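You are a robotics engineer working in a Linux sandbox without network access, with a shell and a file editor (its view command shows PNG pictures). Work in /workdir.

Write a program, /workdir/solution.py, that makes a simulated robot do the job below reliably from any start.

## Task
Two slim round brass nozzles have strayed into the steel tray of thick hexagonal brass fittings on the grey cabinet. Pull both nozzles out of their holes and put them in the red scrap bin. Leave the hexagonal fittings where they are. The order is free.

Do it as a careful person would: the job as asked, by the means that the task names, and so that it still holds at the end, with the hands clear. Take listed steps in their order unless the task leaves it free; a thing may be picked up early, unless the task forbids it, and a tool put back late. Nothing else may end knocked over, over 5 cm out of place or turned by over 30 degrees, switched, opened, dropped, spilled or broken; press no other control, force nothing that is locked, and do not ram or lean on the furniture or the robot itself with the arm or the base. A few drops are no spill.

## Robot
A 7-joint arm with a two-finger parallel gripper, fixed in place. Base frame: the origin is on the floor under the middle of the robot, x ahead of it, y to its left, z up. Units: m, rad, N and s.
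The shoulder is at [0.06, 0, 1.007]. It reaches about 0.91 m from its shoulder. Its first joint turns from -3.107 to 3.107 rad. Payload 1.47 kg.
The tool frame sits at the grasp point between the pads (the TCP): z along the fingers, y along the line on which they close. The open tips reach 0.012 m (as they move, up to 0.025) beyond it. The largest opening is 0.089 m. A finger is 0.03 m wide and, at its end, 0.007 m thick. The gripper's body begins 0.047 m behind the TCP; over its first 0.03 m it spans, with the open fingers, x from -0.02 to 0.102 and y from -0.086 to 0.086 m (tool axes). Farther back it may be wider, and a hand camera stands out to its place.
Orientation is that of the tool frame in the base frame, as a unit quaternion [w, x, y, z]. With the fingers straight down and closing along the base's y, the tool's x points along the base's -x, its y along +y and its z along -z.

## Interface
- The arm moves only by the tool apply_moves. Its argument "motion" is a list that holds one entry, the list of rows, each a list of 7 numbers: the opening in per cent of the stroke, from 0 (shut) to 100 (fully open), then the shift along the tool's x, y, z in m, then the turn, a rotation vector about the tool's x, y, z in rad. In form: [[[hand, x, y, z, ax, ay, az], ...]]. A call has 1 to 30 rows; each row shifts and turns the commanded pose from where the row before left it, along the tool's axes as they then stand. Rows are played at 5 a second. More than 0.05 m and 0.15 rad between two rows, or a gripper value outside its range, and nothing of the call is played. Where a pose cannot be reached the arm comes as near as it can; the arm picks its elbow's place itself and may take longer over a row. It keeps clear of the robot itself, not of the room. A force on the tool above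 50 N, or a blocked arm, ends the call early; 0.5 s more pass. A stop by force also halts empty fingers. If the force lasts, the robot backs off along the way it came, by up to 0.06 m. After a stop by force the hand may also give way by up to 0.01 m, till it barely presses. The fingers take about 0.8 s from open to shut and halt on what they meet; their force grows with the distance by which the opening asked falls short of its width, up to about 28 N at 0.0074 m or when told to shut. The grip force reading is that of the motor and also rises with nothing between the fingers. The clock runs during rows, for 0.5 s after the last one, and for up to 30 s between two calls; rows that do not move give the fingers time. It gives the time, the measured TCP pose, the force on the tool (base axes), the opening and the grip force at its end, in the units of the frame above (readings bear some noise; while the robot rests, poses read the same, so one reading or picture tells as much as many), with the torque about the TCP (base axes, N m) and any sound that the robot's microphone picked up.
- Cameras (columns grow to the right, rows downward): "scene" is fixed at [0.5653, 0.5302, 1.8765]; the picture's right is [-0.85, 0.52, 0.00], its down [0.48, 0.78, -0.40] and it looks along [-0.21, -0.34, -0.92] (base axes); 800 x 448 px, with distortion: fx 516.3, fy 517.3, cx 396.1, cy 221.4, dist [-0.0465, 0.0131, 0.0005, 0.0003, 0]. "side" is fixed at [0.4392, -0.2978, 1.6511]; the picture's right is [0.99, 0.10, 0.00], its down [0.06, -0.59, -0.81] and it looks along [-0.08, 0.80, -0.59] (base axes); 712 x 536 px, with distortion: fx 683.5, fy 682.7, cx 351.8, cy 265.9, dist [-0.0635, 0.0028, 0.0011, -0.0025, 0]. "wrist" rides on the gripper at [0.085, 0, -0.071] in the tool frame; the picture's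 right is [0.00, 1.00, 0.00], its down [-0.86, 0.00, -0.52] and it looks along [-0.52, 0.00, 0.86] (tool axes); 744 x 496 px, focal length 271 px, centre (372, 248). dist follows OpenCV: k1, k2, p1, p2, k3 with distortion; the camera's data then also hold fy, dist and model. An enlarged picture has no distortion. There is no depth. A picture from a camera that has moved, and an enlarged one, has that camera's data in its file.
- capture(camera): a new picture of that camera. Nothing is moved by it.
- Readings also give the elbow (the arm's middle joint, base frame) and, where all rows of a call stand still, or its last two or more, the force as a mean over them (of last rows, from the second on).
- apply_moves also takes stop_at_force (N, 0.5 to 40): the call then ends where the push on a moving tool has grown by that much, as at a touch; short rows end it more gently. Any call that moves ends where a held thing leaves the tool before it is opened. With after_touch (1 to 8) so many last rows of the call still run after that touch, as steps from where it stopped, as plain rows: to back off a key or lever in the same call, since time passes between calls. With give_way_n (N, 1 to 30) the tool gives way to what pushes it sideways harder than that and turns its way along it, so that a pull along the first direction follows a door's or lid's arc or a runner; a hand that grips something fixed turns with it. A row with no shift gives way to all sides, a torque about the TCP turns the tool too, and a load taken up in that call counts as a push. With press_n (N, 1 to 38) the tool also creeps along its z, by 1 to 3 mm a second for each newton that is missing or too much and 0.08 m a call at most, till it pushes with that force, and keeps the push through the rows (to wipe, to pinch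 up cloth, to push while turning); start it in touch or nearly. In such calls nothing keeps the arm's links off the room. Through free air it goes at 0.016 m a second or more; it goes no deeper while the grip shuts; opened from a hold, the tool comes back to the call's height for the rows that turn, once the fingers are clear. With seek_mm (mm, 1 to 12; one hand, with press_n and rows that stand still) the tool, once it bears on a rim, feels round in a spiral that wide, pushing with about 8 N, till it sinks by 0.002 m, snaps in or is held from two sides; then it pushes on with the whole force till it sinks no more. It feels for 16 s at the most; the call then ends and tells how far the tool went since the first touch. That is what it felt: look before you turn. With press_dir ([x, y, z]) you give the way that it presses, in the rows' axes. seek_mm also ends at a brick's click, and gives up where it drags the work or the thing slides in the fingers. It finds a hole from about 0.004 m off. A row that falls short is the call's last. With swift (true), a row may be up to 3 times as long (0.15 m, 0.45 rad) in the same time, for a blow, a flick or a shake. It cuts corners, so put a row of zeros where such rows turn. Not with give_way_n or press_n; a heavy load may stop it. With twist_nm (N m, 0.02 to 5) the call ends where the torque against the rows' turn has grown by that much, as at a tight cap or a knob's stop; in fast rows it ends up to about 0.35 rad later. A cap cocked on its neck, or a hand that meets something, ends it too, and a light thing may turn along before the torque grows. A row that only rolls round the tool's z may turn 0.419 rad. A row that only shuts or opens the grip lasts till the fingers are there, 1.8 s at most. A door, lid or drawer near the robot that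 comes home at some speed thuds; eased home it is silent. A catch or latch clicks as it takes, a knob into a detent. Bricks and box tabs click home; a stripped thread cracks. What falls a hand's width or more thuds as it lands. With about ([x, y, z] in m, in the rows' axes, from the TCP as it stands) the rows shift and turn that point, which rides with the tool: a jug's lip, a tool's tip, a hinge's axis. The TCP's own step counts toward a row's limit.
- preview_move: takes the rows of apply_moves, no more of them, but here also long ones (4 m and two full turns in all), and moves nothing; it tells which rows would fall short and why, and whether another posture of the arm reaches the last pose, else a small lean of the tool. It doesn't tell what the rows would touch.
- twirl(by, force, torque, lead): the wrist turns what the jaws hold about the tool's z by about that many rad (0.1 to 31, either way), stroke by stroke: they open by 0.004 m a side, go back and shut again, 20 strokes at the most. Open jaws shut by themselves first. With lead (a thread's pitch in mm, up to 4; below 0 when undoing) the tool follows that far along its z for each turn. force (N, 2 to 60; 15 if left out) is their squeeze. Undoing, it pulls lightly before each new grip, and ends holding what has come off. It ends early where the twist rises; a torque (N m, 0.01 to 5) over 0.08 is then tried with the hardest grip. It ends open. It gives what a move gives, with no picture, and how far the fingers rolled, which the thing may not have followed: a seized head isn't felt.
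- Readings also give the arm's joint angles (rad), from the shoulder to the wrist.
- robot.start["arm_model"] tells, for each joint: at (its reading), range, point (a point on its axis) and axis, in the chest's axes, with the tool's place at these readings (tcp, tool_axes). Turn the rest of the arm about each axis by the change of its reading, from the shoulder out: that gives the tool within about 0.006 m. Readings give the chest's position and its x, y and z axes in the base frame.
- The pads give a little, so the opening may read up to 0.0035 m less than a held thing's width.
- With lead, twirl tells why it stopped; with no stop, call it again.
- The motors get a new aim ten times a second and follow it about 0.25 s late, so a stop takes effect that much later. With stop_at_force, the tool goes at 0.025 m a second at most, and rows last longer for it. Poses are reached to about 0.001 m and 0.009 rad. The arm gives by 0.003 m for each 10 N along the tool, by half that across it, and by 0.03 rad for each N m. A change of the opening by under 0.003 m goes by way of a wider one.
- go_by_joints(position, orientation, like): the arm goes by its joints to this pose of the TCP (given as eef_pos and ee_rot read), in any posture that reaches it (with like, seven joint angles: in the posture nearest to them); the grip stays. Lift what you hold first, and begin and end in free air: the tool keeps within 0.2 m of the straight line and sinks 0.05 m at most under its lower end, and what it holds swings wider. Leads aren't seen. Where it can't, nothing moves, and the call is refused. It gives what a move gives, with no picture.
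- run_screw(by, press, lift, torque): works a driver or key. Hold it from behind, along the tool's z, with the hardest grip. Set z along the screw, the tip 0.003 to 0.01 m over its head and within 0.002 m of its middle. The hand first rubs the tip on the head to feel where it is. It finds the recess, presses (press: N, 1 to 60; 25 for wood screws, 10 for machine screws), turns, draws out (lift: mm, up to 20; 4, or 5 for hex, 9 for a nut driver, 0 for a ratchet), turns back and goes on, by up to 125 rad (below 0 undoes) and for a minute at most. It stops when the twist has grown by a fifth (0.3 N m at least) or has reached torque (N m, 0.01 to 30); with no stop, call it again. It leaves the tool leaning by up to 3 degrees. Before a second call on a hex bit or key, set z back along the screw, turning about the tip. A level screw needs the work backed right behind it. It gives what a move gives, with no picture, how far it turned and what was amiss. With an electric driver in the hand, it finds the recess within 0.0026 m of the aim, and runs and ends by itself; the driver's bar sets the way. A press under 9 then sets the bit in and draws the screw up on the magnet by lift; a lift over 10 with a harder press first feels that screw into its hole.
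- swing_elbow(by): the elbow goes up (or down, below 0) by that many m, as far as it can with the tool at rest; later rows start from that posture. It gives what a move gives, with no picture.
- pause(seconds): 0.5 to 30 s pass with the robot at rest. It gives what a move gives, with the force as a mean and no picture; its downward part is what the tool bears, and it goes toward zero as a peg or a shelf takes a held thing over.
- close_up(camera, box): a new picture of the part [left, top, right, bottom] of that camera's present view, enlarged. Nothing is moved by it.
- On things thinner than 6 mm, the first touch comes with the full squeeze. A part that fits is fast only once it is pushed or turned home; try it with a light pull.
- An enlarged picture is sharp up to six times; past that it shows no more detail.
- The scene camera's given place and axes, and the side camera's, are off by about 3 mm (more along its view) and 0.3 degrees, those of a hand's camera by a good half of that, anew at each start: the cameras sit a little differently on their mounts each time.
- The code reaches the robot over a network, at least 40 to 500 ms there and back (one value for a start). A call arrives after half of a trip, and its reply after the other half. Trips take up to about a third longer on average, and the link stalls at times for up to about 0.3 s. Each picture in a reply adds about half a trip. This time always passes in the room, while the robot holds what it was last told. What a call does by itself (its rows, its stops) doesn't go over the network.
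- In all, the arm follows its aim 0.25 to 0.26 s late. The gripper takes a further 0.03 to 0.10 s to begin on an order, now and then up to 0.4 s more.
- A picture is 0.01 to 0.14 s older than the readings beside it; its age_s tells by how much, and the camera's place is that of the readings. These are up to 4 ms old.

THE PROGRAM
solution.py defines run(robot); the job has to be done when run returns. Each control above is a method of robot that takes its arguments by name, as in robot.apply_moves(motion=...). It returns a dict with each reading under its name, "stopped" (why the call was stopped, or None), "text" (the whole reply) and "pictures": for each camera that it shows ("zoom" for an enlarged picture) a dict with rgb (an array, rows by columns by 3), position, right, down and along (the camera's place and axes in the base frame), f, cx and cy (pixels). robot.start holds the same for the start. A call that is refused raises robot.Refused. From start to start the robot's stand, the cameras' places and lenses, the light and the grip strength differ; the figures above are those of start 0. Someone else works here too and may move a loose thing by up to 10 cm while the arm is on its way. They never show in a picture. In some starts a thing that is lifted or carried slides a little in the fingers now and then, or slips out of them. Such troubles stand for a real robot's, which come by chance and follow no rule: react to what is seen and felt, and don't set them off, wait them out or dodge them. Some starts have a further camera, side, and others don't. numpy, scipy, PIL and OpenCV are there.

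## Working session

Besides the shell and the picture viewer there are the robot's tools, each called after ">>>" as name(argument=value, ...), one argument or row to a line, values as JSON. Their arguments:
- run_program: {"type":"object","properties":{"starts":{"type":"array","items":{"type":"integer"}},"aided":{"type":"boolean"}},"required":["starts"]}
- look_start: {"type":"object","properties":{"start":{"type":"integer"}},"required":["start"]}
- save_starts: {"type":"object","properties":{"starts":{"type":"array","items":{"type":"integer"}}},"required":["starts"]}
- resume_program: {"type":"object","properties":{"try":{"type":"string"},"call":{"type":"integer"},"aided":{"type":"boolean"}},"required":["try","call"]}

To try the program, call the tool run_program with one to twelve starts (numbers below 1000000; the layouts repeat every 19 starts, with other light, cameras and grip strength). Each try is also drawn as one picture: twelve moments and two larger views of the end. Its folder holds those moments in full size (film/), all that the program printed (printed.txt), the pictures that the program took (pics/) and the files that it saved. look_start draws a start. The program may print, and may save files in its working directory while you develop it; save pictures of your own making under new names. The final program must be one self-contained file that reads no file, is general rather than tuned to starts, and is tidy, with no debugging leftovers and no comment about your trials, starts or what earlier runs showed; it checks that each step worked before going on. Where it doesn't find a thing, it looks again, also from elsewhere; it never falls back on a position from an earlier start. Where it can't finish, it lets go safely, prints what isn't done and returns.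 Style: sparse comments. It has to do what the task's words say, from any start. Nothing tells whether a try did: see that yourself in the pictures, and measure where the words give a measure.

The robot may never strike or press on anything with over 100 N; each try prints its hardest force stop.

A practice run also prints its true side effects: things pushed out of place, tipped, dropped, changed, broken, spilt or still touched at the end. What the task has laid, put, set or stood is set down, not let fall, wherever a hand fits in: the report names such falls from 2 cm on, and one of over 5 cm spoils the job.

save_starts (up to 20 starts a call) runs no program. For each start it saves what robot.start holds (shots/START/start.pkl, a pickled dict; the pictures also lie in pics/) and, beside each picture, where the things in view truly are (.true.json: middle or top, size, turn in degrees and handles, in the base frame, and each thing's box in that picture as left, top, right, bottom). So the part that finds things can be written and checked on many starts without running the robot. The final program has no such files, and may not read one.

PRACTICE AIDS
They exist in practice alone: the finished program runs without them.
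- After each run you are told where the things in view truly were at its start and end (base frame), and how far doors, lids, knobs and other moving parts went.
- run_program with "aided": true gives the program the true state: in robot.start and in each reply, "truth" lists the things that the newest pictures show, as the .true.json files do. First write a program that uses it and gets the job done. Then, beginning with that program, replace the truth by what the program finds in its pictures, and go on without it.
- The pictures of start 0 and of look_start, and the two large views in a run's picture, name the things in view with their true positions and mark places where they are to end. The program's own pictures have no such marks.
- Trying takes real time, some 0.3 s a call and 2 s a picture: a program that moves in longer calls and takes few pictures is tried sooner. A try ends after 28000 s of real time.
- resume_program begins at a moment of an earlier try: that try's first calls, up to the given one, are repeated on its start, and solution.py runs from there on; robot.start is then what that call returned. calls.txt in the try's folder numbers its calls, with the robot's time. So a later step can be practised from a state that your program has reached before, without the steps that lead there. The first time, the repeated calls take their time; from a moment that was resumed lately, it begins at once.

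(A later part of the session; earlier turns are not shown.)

View /workdir/pics/top.png

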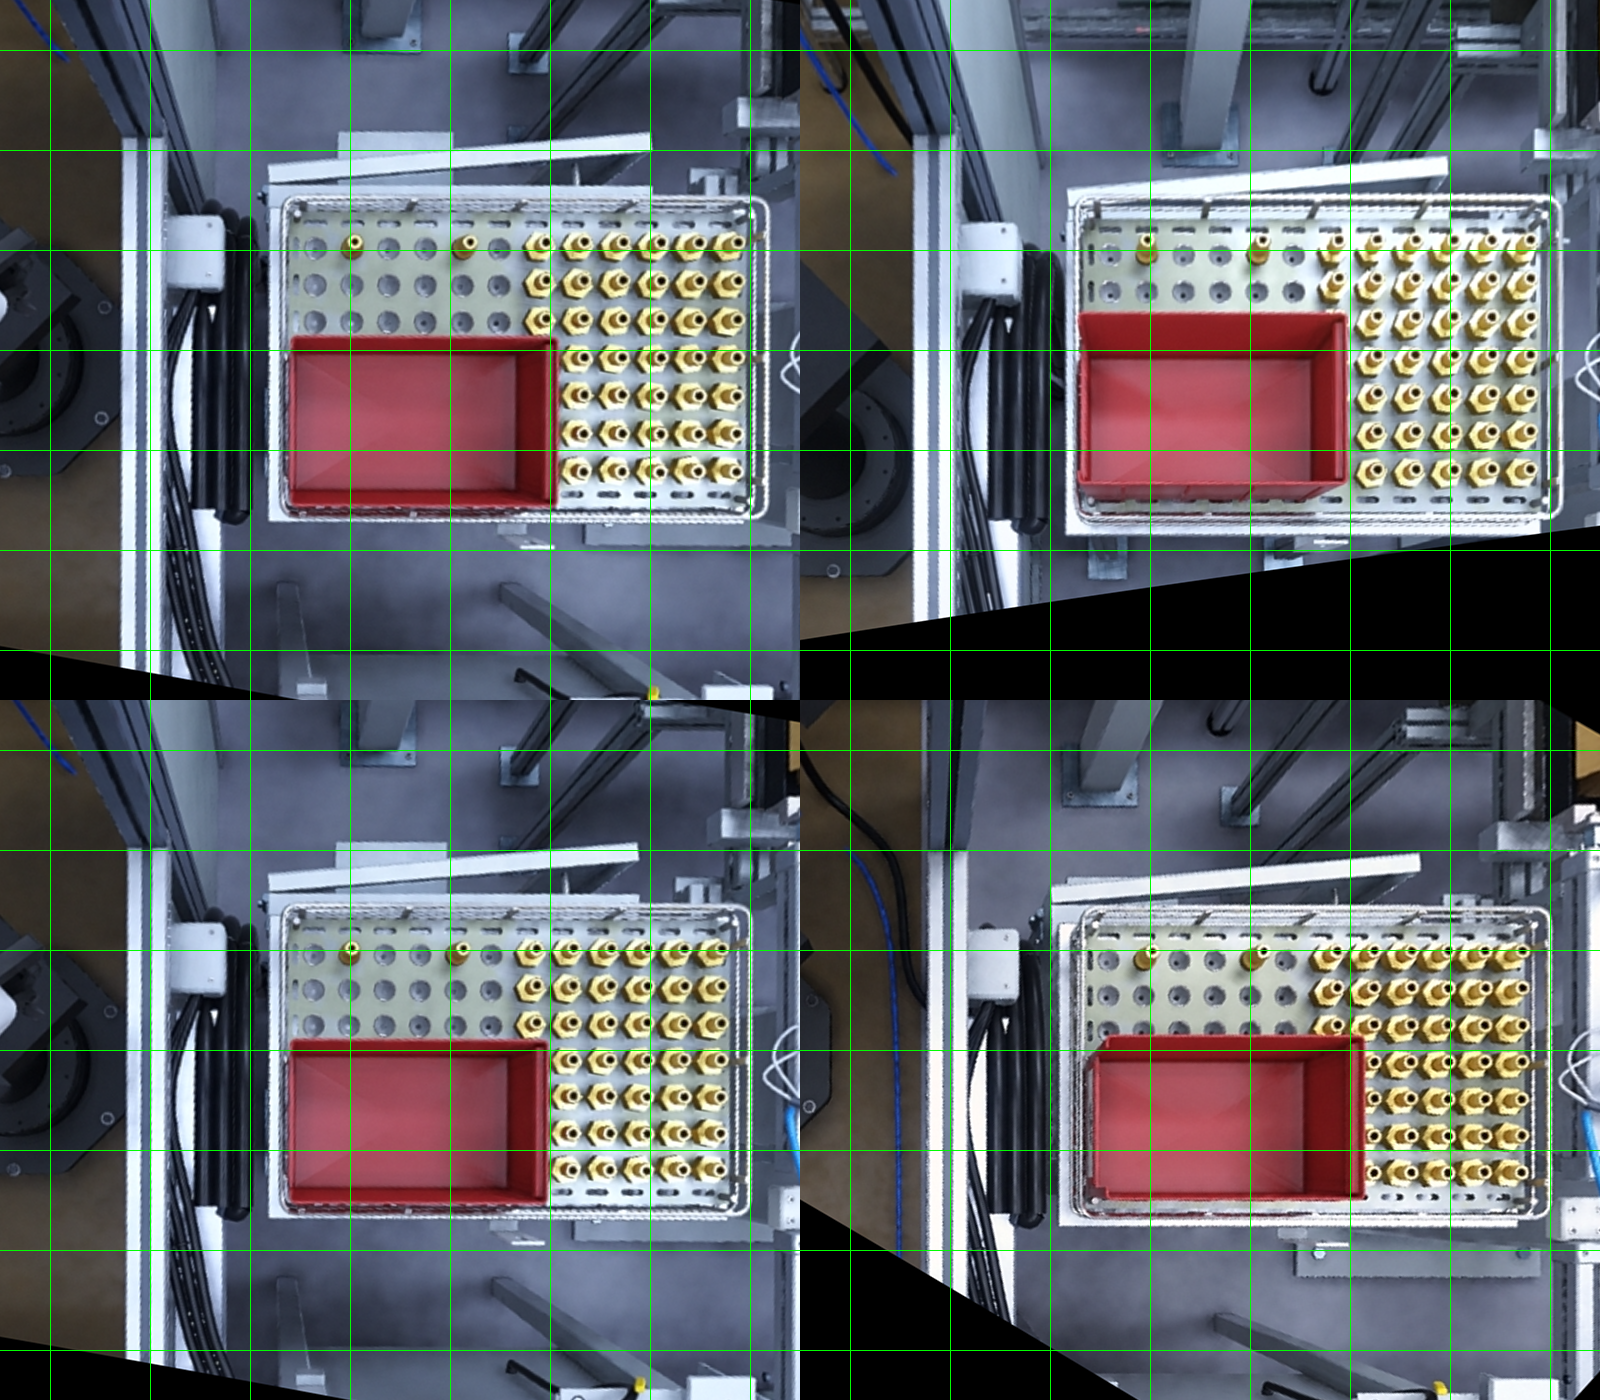

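```bash
cd /workdir; cat > solution.py <<'E'
import numpy as np, pickle
from scipy.spatial.transform import Rotation as Rot
def run(robot):
    st={'r':robot.start,'grip':100.0}
    log=[]
    def pose():
        r=st['r']; q=r['ee_rot']; return np.array(r['eef_pos']),Rot.from_quat([q[1],q[2],q[3],q[0]])
    def move(p,R,grip=None,step=0.03,hold=0,**kw):
        if grip is not None: st['grip']=grip
        p0,R0=pose(); rv=(R0.inv()*R).as_rotvec(); d=np.array(p)-p0
        n=int(max(1,np.ceil(np.linalg.norm(d)/step),np.ceil(np.linalg.norm(rv)/0.12)))
        rows=[]
        for k in range(n):
            Rk=R0*Rot.from_rotvec(rv*k/n)
            rows.append([st['grip'],*map(float,Rk.inv().apply(d/n)),*map(float,rv/n)])
        rows+=[[st['grip'],0,0,0,0,0,0]]*hold
        r=st['r']=robot.apply_moves(motion=[rows],**kw)
        print('MOVE',np.round(p,4),'\n',r['text'],list(r.get('pictures',{})))
        log.append(r)
    def snap(cam,box=None):
        r=robot.capture(camera=cam) if box is None else robot.close_up(camera=cam,box=box)
        print('SNAP',r['text'],list(r),{k:(v['rgb'].shape,v['f'],v['cx'],v['cy']) for k,v in r['pictures'].items()}); log.append(r)
    T=robot.start['truth']; print(T)
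    T=T['things'] if isinstance(T,dict) else T
    noz=sorted([np.array(t['centre']) for t in T if 'nozzle' in t['name']],key=lambda c:c[0])
    S=np.sqrt(.5); RT=np.array([[S,-S,0],[S,S,0],[0,0,1]]); O=noz[0]*[1,1,0]
    W=lambda u,v,z:O+RT@np.array([u,v,z])
    R=Rot.from_euler('z',45,degrees=True)*Rot.from_quat([0,1,0,0])
    move(W(-0.25,-0.12,1.28),R)
    move(W(0.0,-0.10,1.25),R)
    snap('wrist'); snap('scene'); snap('side')
    move(W(0.03,-0.03,1.15),R)
    snap('wrist'); snap('wrist',[200,0,560,300])
    move(W(0,0,1.06),R,grip=45)
    snap('wrist'); snap('wrist',[272,150,472,350]); snap('side')
    move(W(0,0,1.01),R,step=0.01,stop_at_force=8)
    snap('wrist'); snap('side')
    move(W(0,0,1.01),R,grip=0,hold=4)
    snap('wrist')
    move(W(0,0,1.05),R,step=0.008)
    move(W(0,0,1.15),R)
    snap('wrist');snap('wrist',[272,200,472,400]); snap('side'); snap('side',[300,150,500,350])
    move(W(0.07,-0.171,1.15),R)
    snap('wrist')
    move(W(0.07,-0.171,1.06),R,stop_at_force=6)
    snap('wrist'); snap('side'); snap('scene')
    move(W(0.07,-0.171,1.0),R,step=0.004,stop_at_force=4)
    snap('wrist'); snap('side'); snap('scene')
    p,_=pose()
    move(p,R,grip=32,hold=3)
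    snap('wrist'); snap('side')
    move(W(0.07,-0.171,1.2),R)
    snap('wrist'); snap('side')
    pickle.dump(log,open('log.pkl','wb'))
E
```

```text
(no output)
```

>>> run_program(
  starts=[4],
  aided=true,
)

```text
start 4: the program crashed; ended at 25 s after 30 calls; force stops 0; side effects: stand nozzle is still touched; picture: runs/002_start4/film.png
truly, at the start (base frame, m): brass nozzle middle [0.461, 0.465, 0.979], turned -135.0 degrees; scrap bin middle [0.543, 0.303, 1.028], turned -45.0 degrees; brass nozzle middle [0.382, 0.387, 0.979], turned -135.0 degrees
truly, at the end (base frame, m): brass nozzle middle [0.461, 0.465, 0.979], turned -135.0 degrees; scrap bin middle [0.543, 0.303, 1.028], turned -45.0 degrees; brass nozzle middle [0.489, 0.345, 1.116], turned -135.0 degrees; brass fitting middle [0.591, 0.44, 0.979], turned -78.0 degrees; brass fitting middle [0.565, 0.466, 0.979], turned 47.0 degrees; brass fitting middle [0.617, 0.414, 0.979], turned 105.0 degrees; finished parts tray middle [0.578, 0.426, 0.965], turned -135.0 degrees; brass fitting middle [0.538, 0.492, 0.979], turned -22.0 degrees; brass fitting middle [0.513, 0.517, 0.979], turned 98.0 degrees; brass fitting middle [0.617, 0.465, 0.979], turned -18.0 degrees; brass fitting middle [0.59, 0.492, 0.979], turned 112.0 degrees; brass fitting middle [0.643, 0.44, 0.979], turned -136.0 degrees; brass fitting middle [0.564, 0.517, 0.979], turned 32.0 degrees; brass fitting middle [0.669, 0.413, 0.979], turned -133.0 degrees; brass fitting middle [0.538, 0.544, 0.979], turned 164.0 degrees; brass fitting middle [0.695, 0.387, 0.979], turned 115.0 degrees
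'pictures'] {'zoom': ((539, 712, 3), 1828.7, 225.5, 312.4)}
MOVE [0.5524 0.3156 1.15  ] 
 time: 22.3
eef_pos: [0.4873, 0.3449, 1.1481]
ee_rot: [0.0, -0.384, 0.923, 0.003]
force: [0.8, 0.0, 0.3]
wrist_torque: [0.0, -0.01, 0.02]
width: 0.0155
gripper_force: 25.7
joint angles: [3.06, -0.712, -1.651, 1.04, -0.759, 1.909, -2.859]
elbow: [0.2582, 0.0365, 1.2261]
out of reach, approached as far as the arm can: row 5 (row 5: joint 1 at its end (1 is at the shoulder); short by 0.019 m and 0.0 rad)
joints allow a turn about the tool's z of: [5.934, -0.175]
chest position: [-0.0, 0.0, 1.0069]
chest axes: [[1.0, 0.0, 0.0], [0.0, 1.0, 0.0], [0.0, 0.0, 1.0]] []
SNAP taken ['stopped', 'text', 'taken', 'truth', 'pictures'] {'wrist': ((496, 744, 3), 271.3, 372.0, 248.0)}
MOVE [0.5524 0.3156 1.06  ] 
 time: 24.0
eef_pos: [0.4889, 0.3438, 1.1469]
ee_rot: [0.001, -0.383, 0.924, 0.003]
force: [0.3, 0.4, 0.1]
wrist_torque: [-0.02, 0.03, 0.01]
width: 0.0155
gripper_force: 25.7
joint angles: [3.056, -0.714, -1.649, 1.042, -0.763, 1.908, -2.861]
elbow: [0.2573, 0.0329, 1.2241]
joints allow a turn about the tool's z of: [5.934, -0.175]
chest position: [-0.0, 0.0, 1.0069]
chest axes: [[1.0, 0.0, 0.0], [0.0, 1.0, 0.0], [0.0, 0.0, 1.0]]
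stopped in row 1: the force on the tool changed by as much as was asked; the commanded pose now lies on the row's line, as far along as the tool got []
SNAP taken ['stopped', 'text', 'taken', 'truth', 'pictures'] {'wrist': ((496, 744, 3), 271.3, 372.0, 248.0)}
SNAP taken ['stopped', 'text', 'taken', 'truth', 'pictures'] {'side': ((536, 712, 3), 683.5, 351.8, 265.9)}
SNAP taken ['stopped', 'text', 'taken', 'truth', 'pictures'] {'scene': ((448, 800, 3), 521.9, 396.1, 221.4)}
Traceback (most recent call last):
  File "solution.py", line 47, in run
    move(W(0.07,-0.171,1.0),R,step=0.004,stop_at_force=4)
    ~~~~^^^^^^^^^^^^^^^^^^^^^^^^^^^^^^^^^^^^^^^^^^^^^^^^^
  File "solution.py", line 17, in move
    r=st['r']=robot.apply_moves(motion=[rows],**kw)
              ~~~~~~~~~~~~~~~~~^^^^^^^^^^^^^^^^^^^^
Refused: the rows must be a list of 1 to 30 entries
```

```bash
cd /workdir; ls runs/*/ runs/*/pics; cat runs/002_start4/printed.txt | cut -c1-400 | grep -v chest; cat runs/002_start4/calls.txt | cut -c1-200
```

```text
runs/002_start4/:
calls.txt
film
film.png
pics
printed.txt
solution.py

runs/002_start4/pics:
000_scene.json
000_scene.png
000_side.json
000_side.png
000_wrist.json
000_wrist.png
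003_wrist.json
003_wrist.png
004_scene.json
004_scene.png
005_side.json
005_side.png
007_wrist.json
007_wrist.png
008_zoom.json
008_zoom.png
010_wrist.json
010_wrist.png
011_zoom.json
011_zoom.png
013_side.json
013_side.png
015_wrist.json
015_wrist.png
016_side.json
016_side.png
019_wrist.json
019_wrist.png
022_wrist.json
022_wrist.png
023_zoom.json
023_zoom.png
024_side.json
024_side.png
025_zoom.json
025_zoom.png
028_wrist.json
028_wrist.png
030_wrist.json
030_wrist.png
031_side.json
031_side.png
032_scene.json
032_scene.png
[{'name': 'brass nozzle', 'centre': [0.461, 0.465, 0.979], 'size': [0.022, 0.022, 0.05], 'yaw': -135.0, 'tilt': 0, 'foot_top_z': [0.954, 1.004]}, {'name': 'scrap bin', 'centre': [0.543, 0.303, 1.028], 'size': [0.15, 0.235, 0.125], 'yaw': -45.0, 'tilt': 0, 'foot_top_z': [0.966, 1.091], 'handles': [[0.462, 0.222, 1.031]]}, {'name': 'brass nozzle', 'centre': [0.382, 0.387, 0.979], 'size': [0.022, 0.0
MOVE [0.2901 0.1254 1.28  ] 
 time: 2.1
eef_pos: [0.2903, 0.1258, 1.2803]
ee_rot: [0.0, -0.386, 0.923, 0.001]
force: [-0.3, 0.1, -0.5]
wrist_torque: [-0.03, 0.01, -0.02]
width: 0.0886
gripper_force: 0.1
joint angles: [1.396, -0.538, -0.445, 1.494, -0.26, 2.126, -3.065]
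elbow: [0.0637, -0.1101, 1.2831]
joints allow a turn about the tool's z of: [6.283, -0.873]
MOVE [0.4527 0.3163 1.25  ] 
 time: 4.4
eef_pos: [0.4321, 0.2885, 1.2536]
ee_rot: [0.001, -0.381, 0.925, 0.001]
force: [-0.7, 0.3, -1.0]
wrist_torque: [-0.03, -0.04, 0.0]
width: 0.0886
gripper_force: 0.2
joint angles: [3.065, -0.532, -1.648, 0.817, -0.656, 2.164, -2.925]
elbow: [0.2178, 0.0424, 1.2579]
out of reach, approached as far as the arm can: row 8 (row 8: joint 1 at its end (1 is at the shoulder); short by 0.008 m and 0.0 rad)
joints allow a turn about the tool's z of: [5.934, -0.175]
SNAP taken ['stopped', 'text', 'taken', 'truth', 'pictures'] {'wrist': ((496, 744, 3), 271.3, 372.0, 248.0)}
SNAP taken ['stopped', 'text', 'taken', 'truth', 'pictures'] {'scene': ((448, 800, 3), 521.9, 396.1, 221.4)}
SNAP taken ['stopped', 'text', 'taken', 'truth', 'pictures'] {'side': ((536, 712, 3), 683.5, 351.8, 265.9)}
MOVE [0.4244 0.387  1.15  ] 
 time: 7.2
eef_pos: [0.4243, 0.377, 1.1591]
ee_rot: [-0.001, -0.381, 0.925, 0.0]
force: [0.7, 0.3, -0.5]
wrist_torque: [0.04, 0.02, 0.01]
width: 0.0886
gripper_force: 0.1
joint angles: [3.068, -0.627, -1.63, 1.138, -0.663, 1.885, -2.733]
elbow: [0.2371, 0.041, 1.2411]
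out of reach, approached as far as the arm can: row 5 (row 5: joint 1 at its end (1 is at the shoulder); short by 0.015 m and 0.0 rad)
joints allow a turn about the tool's z of: [5.76, -0.349]
SNAP taken ['stopped', 'text', 'taken', 'truth', 'pictures'] {'wrist': ((496, 744, 3), 271.3, 372.0, 248.0)}
SNAP 1.65 times; it has an f, cx and cy of its own ['stopped', 'text', '1.65 times; it has an f, cx and cy of its own', 'truth', 'pictures'] {'zoom': ((496, 744, 3), 448.5, 358.8, 410.0)}
MOVE [0.382 0.387 1.06 ] 
 time: 9.4
eef_pos: [0.3835, 0.386, 1.0611]
ee_rot: [0.003, -0.382, 0.924, 0.0]
force: [0.2, -0.8, 0.2]
wrist_torque: [-0.05, -0.01, -0.04]
width: 0.0394
gripper_force: 0.2
joint angles: [2.786, -0.621, -1.491, 1.641, -0.623, 1.559, -2.604]
elbow: [0.2362, -0.0126, 1.249]
joints allow a turn about the tool's z of: [5.934, -0.698]
SNAP taken ['stopped', 'text', 'taken', 'truth', 'pictures'] {'wrist': ((496, 744, 3), 271.3, 372.0, 248.0)}
SNAP 2.48 times; it has an f, cx and cy of its own ['stopped', 'text', '2.48 times; it has an f, cx and cy of its own', 'truth', 'pictures'] {'zoom': ((496, 744, 3), 672.7, 372.0, 243.0)}
SNAP taken ['stopped', 'text', 'taken', 'truth', 'pictures'] {'side': ((536, 712, 3), 683.5, 351.8, 265.9)}
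MOVE [0.382 0.387 1.01 ] 
 time: 13.2
eef_pos: [0.3806, 0.3864, 1.0095]
ee_rot: [0.002, -0.382, 0.924, 0.0]
force: [0.6, -0.1, 0.0]
wrist_torque: [0.04, -0.03, -0.01]
width: 0.0394
gripper_force: 0.0
joint angles: [2.756, -0.66, -1.513, 1.78, -0.668, 1.438, -2.567]
elbow: [0.24, -0.0189, 1.2391]
joints allow a turn about the tool's z of: [5.934, -0.698]
SNAP taken ['stopped', 'text', 'taken', 'truth', 'pictures'] {'wrist': ((496, 744, 3), 271.3, 372.0, 248.0)}
SNAP taken ['stopped', 'text', 'taken', 'truth', 'pictures'] {'side': ((536, 712, 3), 683.5, 351.8, 265.9)}
MOVE [0.382 0.387 1.01 ] 
 time: 15.6
eef_pos: [0.3822, 0.3868, 1.0102]
ee_rot: [-0.004, -0.382, 0.924, 0.0]
force: [0.1, 0.2, 0.4]
mean force: [0.23, -0.21, 0.53]
wrist_torque: [0.0, -0.03, 0.0]
width: 0.0155
gripper_force: 25.7
joint angles: [2.772, -0.665, -1.527, 1.763, -0.663, 1.45, -2.573]
elbow: [0.2485, -0.017, 1.2383]
joints allow a turn about the tool's z of: [5.934, -0.698]
SNAP taken ['stopped', 'text', 'taken', 'truth', 'pictures'] {'wrist': ((496, 744, 3), 271.3, 372.0, 248.0)}
MOVE [0.382 0.387 1.05 ] 
 time: 17.6
eef_pos: [0.3822, 0.3863, 1.0496]
ee_rot: [0.0, -0.383, 0.924, -0.002]
force: [0.8, 0.0, -0.6]
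wrist_torque: [0.0, 0.0, -0.03]
width: 0.0155
gripper_force: 26.0
joint angles: [2.786, -0.632, -1.497, 1.667, -0.632, 1.541, -2.597]
elbow: [0.2372, -0.0106, 1.2449]
joints allow a turn about the tool's z of: [5.934, -0.698]
MOVE [0.382 0.387 1.15 ] 
 time: 19.2
eef_pos: [0.3818, 0.3853, 1.15]
ee_rot: [0.003, -0.383, 0.924, 0.0]
force: [-0.7, 0.3, 0.6]
wrist_torque: [-0.01, 0.03, 0.0]
width: 0.0155
gripper_force: 25.5
joint angles: [2.941, -0.562, -1.534, 1.323, -0.581, 1.794, -2.662]
elbow: [0.2212, 0.0208, 1.2535]
joints allow a turn about the tool's z of: [5.934, -0.524]
SNAP taken ['stopped', 'text', 'taken', 'truth', 'pictures'] {'wrist': ((496, 744, 3), 271.3, 372.0, 248.0)}
SNAP 2.48 times; it has an f, cx and cy of its own ['stopped', 'text', '2.48 times; it has an f, cx and cy of its own', 'truth', 'pictures'] {'zoom': ((496, 744, 3), 672.7, 372.0, 119.0)}
SNAP taken ['stopped', 'text', 'taken', 'truth', 'pictures'] {'side': ((536, 712, 3), 683.5, 351.8, 265.9)}
SNAP 2.68 times; it has an f, cx and cy of its own ['stopped', 'text', '2.68 times; it has an f, cx and cy of its own', 'truth', 'pictures'] {'zoom': ((539, 712, 3), 1828.7, 225.5, 312.4)}
MOVE [0.5524 0.3156 1.15  ] 
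 time: 22.3
eef_pos: [0.4873, 0.3449, 1.1481]
ee_rot: [0.0, -0.384, 0.923, 0.003]
force: [0.8, 0.0, 0.3]
wrist_torque: [0.0, -0.01, 0.02]
width: 0.0155
gripper_force: 25.7
joint angles: [3.06, -0.712, -1.651, 1.04, -0.759, 1.909, -2.859]
elbow: [0.2582, 0.0365, 1.2261]
out of reach, approached as far as the arm can: row 5 (row 5: joint 1 at its end (1 is at the shoulder); short by 0.019 m and 0.0 rad)
joints allow a turn about the tool's z of: [5.934, -0.175]
SNAP taken ['stopped', 'text', 'taken', 'truth', 'pictures'] {'wrist': ((496, 744, 3), 271.3, 372.0, 248.0)}
MOVE [0.5524 0.3156 1.06  ] 
 time: 24.0
eef_pos: [0.4889, 0.3438, 1.1469]
ee_rot: [0.001, -0.383, 0.924, 0.003]
force: [0.3, 0.4, 0.1]
wrist_torque: [-0.02, 0.03, 0.01]
width: 0.0155
gripper_force: 25.7
joint angles: [3.056, -0.714, -1.649, 1.042, -0.763, 1.908, -2.861]
elbow: [0.2573, 0.0329, 1.2241]
joints allow a turn about the tool's z of: [5.934, -0.175]
stopped in row 1: the force on the tool changed by as much as was asked; the commanded pose now lies on the row's line, as far along as the tool got []
SNAP taken ['stopped', 'text', 'taken', 'truth', 'pictures'] {'wrist': ((496, 744, 3), 271.3, 372.0, 248.0)}
SNAP taken ['stopped', 'text', 'taken', 'truth', 'pictures'] {'side': ((536, 712, 3), 683.5, 351.8, 265.9)}
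SNAP taken ['stopped', 'text', 'taken', 'truth', 'pictures'] {'scene': ((448, 800, 3), 521.9, 396.1, 221.4)}
Traceback (most recent call last):
  File "solution.py", line 47, in run
    move(W(0.07,-0.171,1.0),R,step=0.004,stop_at_force=4)
    ~~~~^^^^^^^^^^^^^^^^^^^^^^^^^^^^^^^^^^^^^^^^^^^^^^^^^
  File "solution.py", line 17, in move
    r=st['r']=robot.apply_moves(motion=[rows],**kw)
              ~~~~~~~~~~~~~~~~~^^^^^^^^^^^^^^^^^^^^
Refused: the rows must be a list of 1 to 30 entries
1 2.1 s apply_moves
2 4.4 s apply_moves
3 4.7 s capture
4 5.0 s capture
5 5.3 s capture
6 7.2 s apply_moves
7 7.4 s capture
8 7.8 s close_up
9 9.4 s apply_moves
10 9.7 s capture
11 10.0 s close_up
12 10.3 s capture
13 13.2 s apply_moves
14 13.4 s capture
15 13.7 s capture
16 15.6 s apply_moves
17 15.8 s capture
18 17.6 s apply_moves
19 19.2 s apply_moves
20 19.4 s capture
21 19.7 s close_up
22 20.1 s capture
23 20.5 s close_up
24 22.3 s apply_moves
25 22.6 s capture
26 24.0 s apply_moves
27 24.3 s capture
28 24.6 s capture
29 24.9 s capture
```

View /workdir/runs/002_start4/film.png

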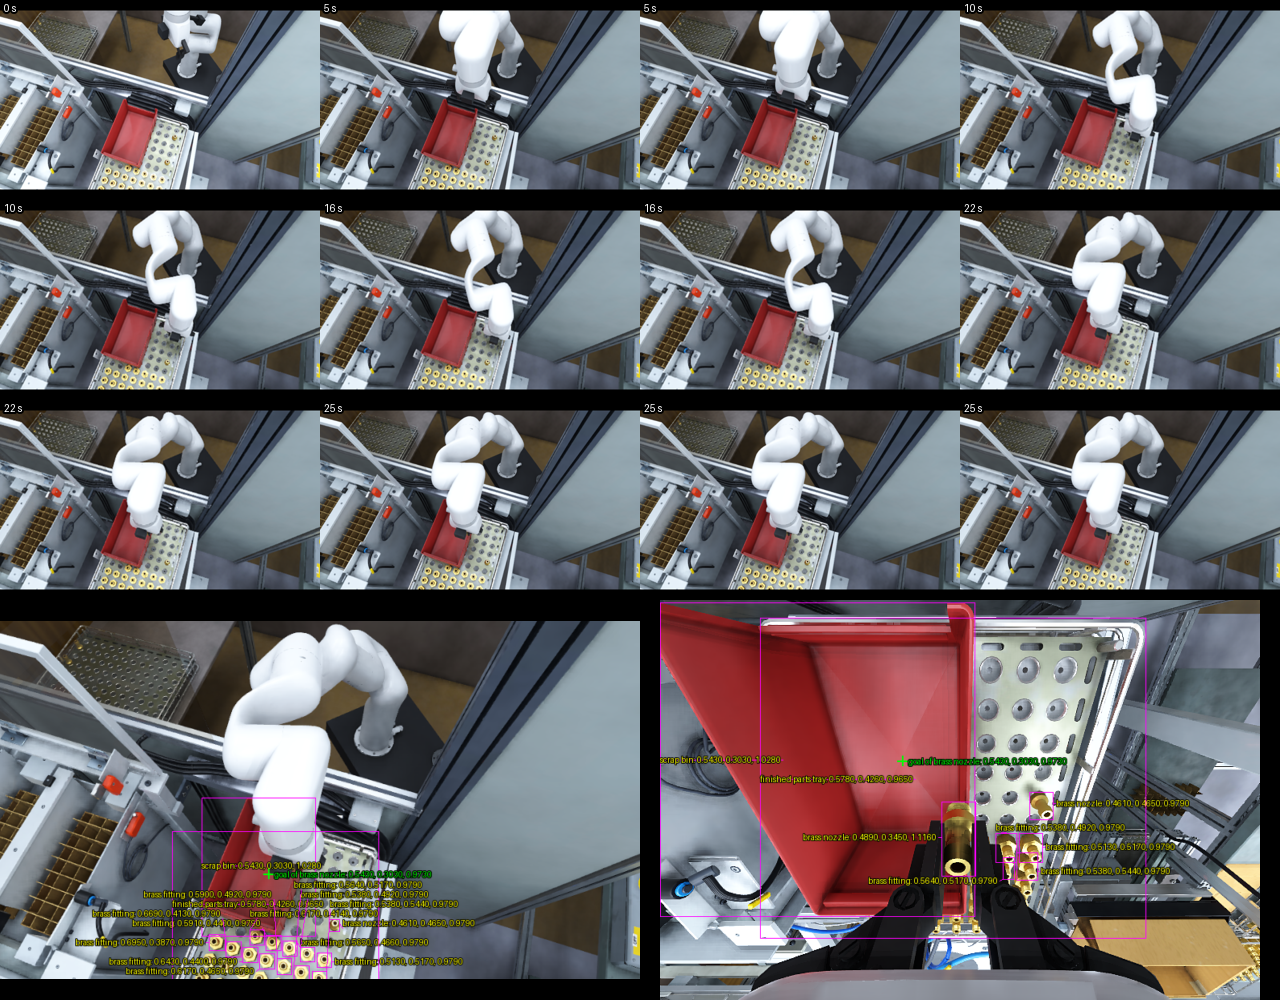

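View /workdir/runs/002_start4/pics/008_zoom.png

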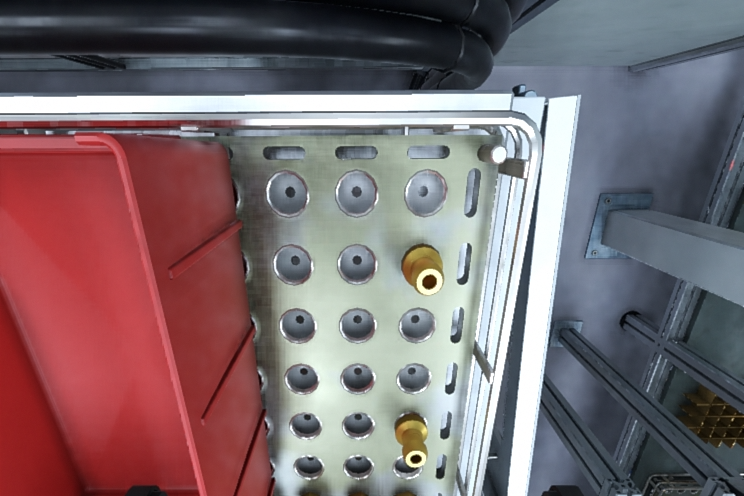

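View /workdir/runs/002_start4/pics/011_zoom.png

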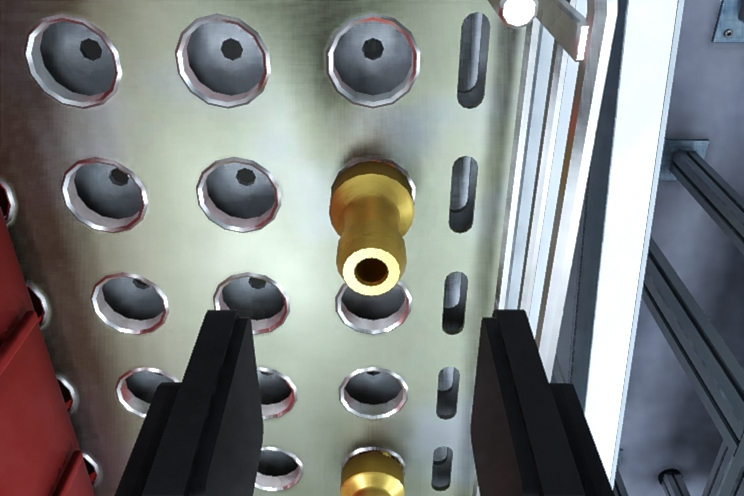

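View /workdir/runs/002_start4/pics/025_zoom.png

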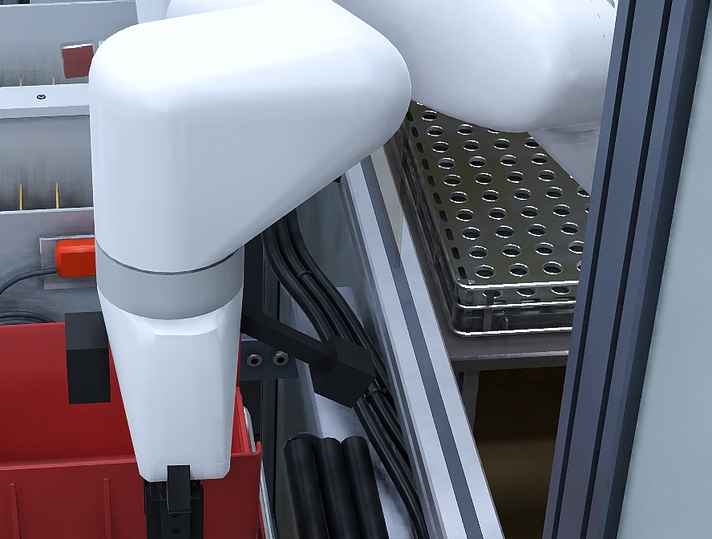

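View /workdir/runs/002_start4/pics/024_side.png

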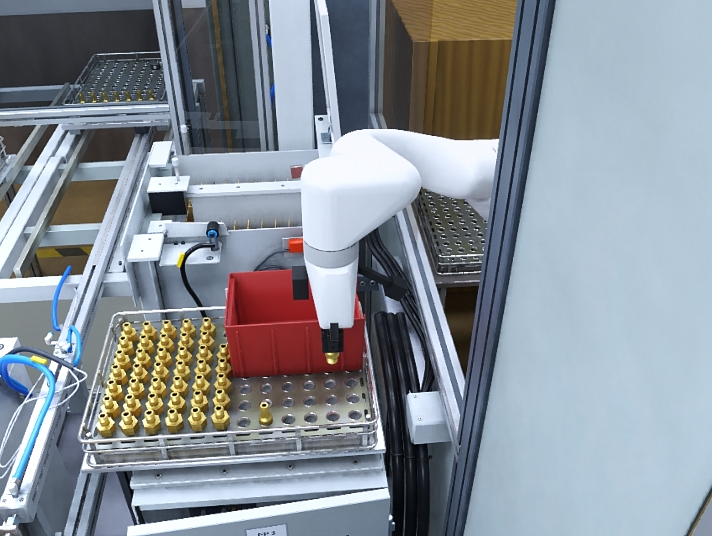

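View /workdir/runs/002_start4/pics/023_zoom.png

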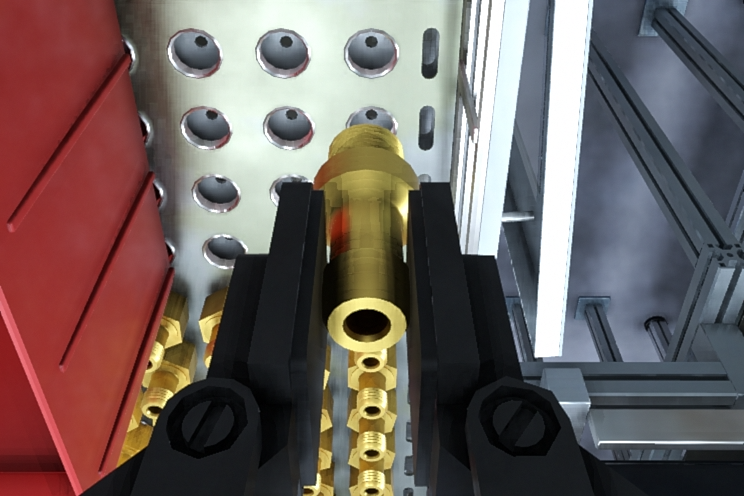

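```bash
cd /workdir; cat > solution.py <<'E'
import numpy as np, pickle
from scipy.spatial.transform import Rotation as Rot
def run(robot):
    st={'r':robot.start,'grip':100.0}
    log=[]
    def pose():
        r=st['r']; q=r['ee_rot']; return np.array(r['eef_pos']),Rot.from_quat([q[1],q[2],q[3],q[0]])
    def show(tag,r):
        extra=[l for l in r['text'].split('\n') if not l.startswith(('time','eef','ee_rot','force','wrist_t','width','gripper','joint','elbow','chest','mean'))]
        print(tag,r['time'],r['eef_pos'],r['force'],r['width'],r['joint angles'],r['stopped'],extra)
    def move(p,R,grip=None,step=0.03,hold=0,**kw):
        if grip is not None: st['grip']=grip
        p0,R0=pose(); rv=(R0.inv()*R).as_rotvec(); d=np.array(p)-p0
        n=int(max(1,np.ceil(np.linalg.norm(d)/step),np.ceil(np.linalg.norm(rv)/0.12)))
        n=min(n,30-hold)
        rows=[]
        for k in range(n):
            Rk=R0*Rot.from_rotvec(rv*k/n)
            rows.append([st['grip'],*map(float,Rk.inv().apply(d/n)),*map(float,rv/n)])
        rows+=[[st['grip'],0,0,0,0,0,0]]*hold
        r=st['r']=robot.apply_moves(motion=[rows],**kw)
        show('MOVE %s'%np.round(p,3),r)
        log.append(r); return r
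    def snap(cam,box=None):
        r=robot.capture(camera=cam) if box is None else robot.close_up(camera=cam,box=box)
        log.append(r); T=r['truth']
        print('   SEE',[(t['name'][6:9],t['centre'],t['tilt']) for t in T if 'noz' in t['name'] or 'bin' in t['name']])
        return T
    T=robot.start['truth']
    noz=sorted([np.array(t['centre']) for t in T if 'nozzle' in t['name']],key=lambda c:c[0])
    S=np.sqrt(.5); RT=np.array([[S,-S,0],[S,S,0],[0,0,1]]); O=noz[0]*[1,1,0]
    W=lambda u,v,z:O+RT@np.array([u,v,z])
    def down(yaw,tilt=0): return Rot.from_euler('z',yaw,degrees=True)*Rot.from_euler('y',-tilt,degrees=True)*Rot.from_quat([1,0,0,0])
    R=down(45)
    p,R0=pose()
    sh=np.array([.06,0,0]); b=W(.054,-.171,0)-sh; az=np.arctan2(b[1],b[0])
    g=sh+b/np.linalg.norm(b)*np.linalg.norm((p-sh)[:2]); g[2]=p[2]
    move(g,R0)
    q=down(45,20).as_quat()
    r=st['r']=robot.go_by_joints(position=list(W(0.06,-0.13,1.22)),orientation=[q[3],*q[:3]],like=[az,0.3,0,1.2,0,1.6,0]); show('JOINTS',r)
    snap('wrist')
    move(W(0.08,-0.03,1.2),down(45,20))
    T=snap('wrist')
    for k in range(2):
        n=noz[k]
        move([n[0],n[1],1.16],R,grip=50)
        move([n[0],n[1],1.06],R)
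        T=snap('wrist',[272,150,472,350])
        n=min([np.array(t['centre']) for t in T if 'nozzle' in t['name']],key=lambda c:np.linalg.norm(c-n))
        move([n[0],n[1],1.005],R,step=0.01,stop_at_force=8)
        move([n[0],n[1],1.005],R,grip=0)
        move([n[0],n[1],1.035],R,step=0.008)
        move([n[0],n[1],1.165],R)
        snap('wrist')
        c=W(-0.015+0.045*k,-0.171,1.165)
        move(c,R)
        snap('wrist')
        move([c[0],c[1],1.04],R)
        move([c[0],c[1],1.0],R,step=0.002,stop_at_force=3)
        p,_=pose()
        move(p,R,grip=32,hold=1)
        move(c,R)
    move(W(0.06,-0.13,1.22),down(45,20),grip=100)
    snap('wrist')
    pickle.dump(log,open('log.pkl','wb'))
E
```

```text
(no output)
```

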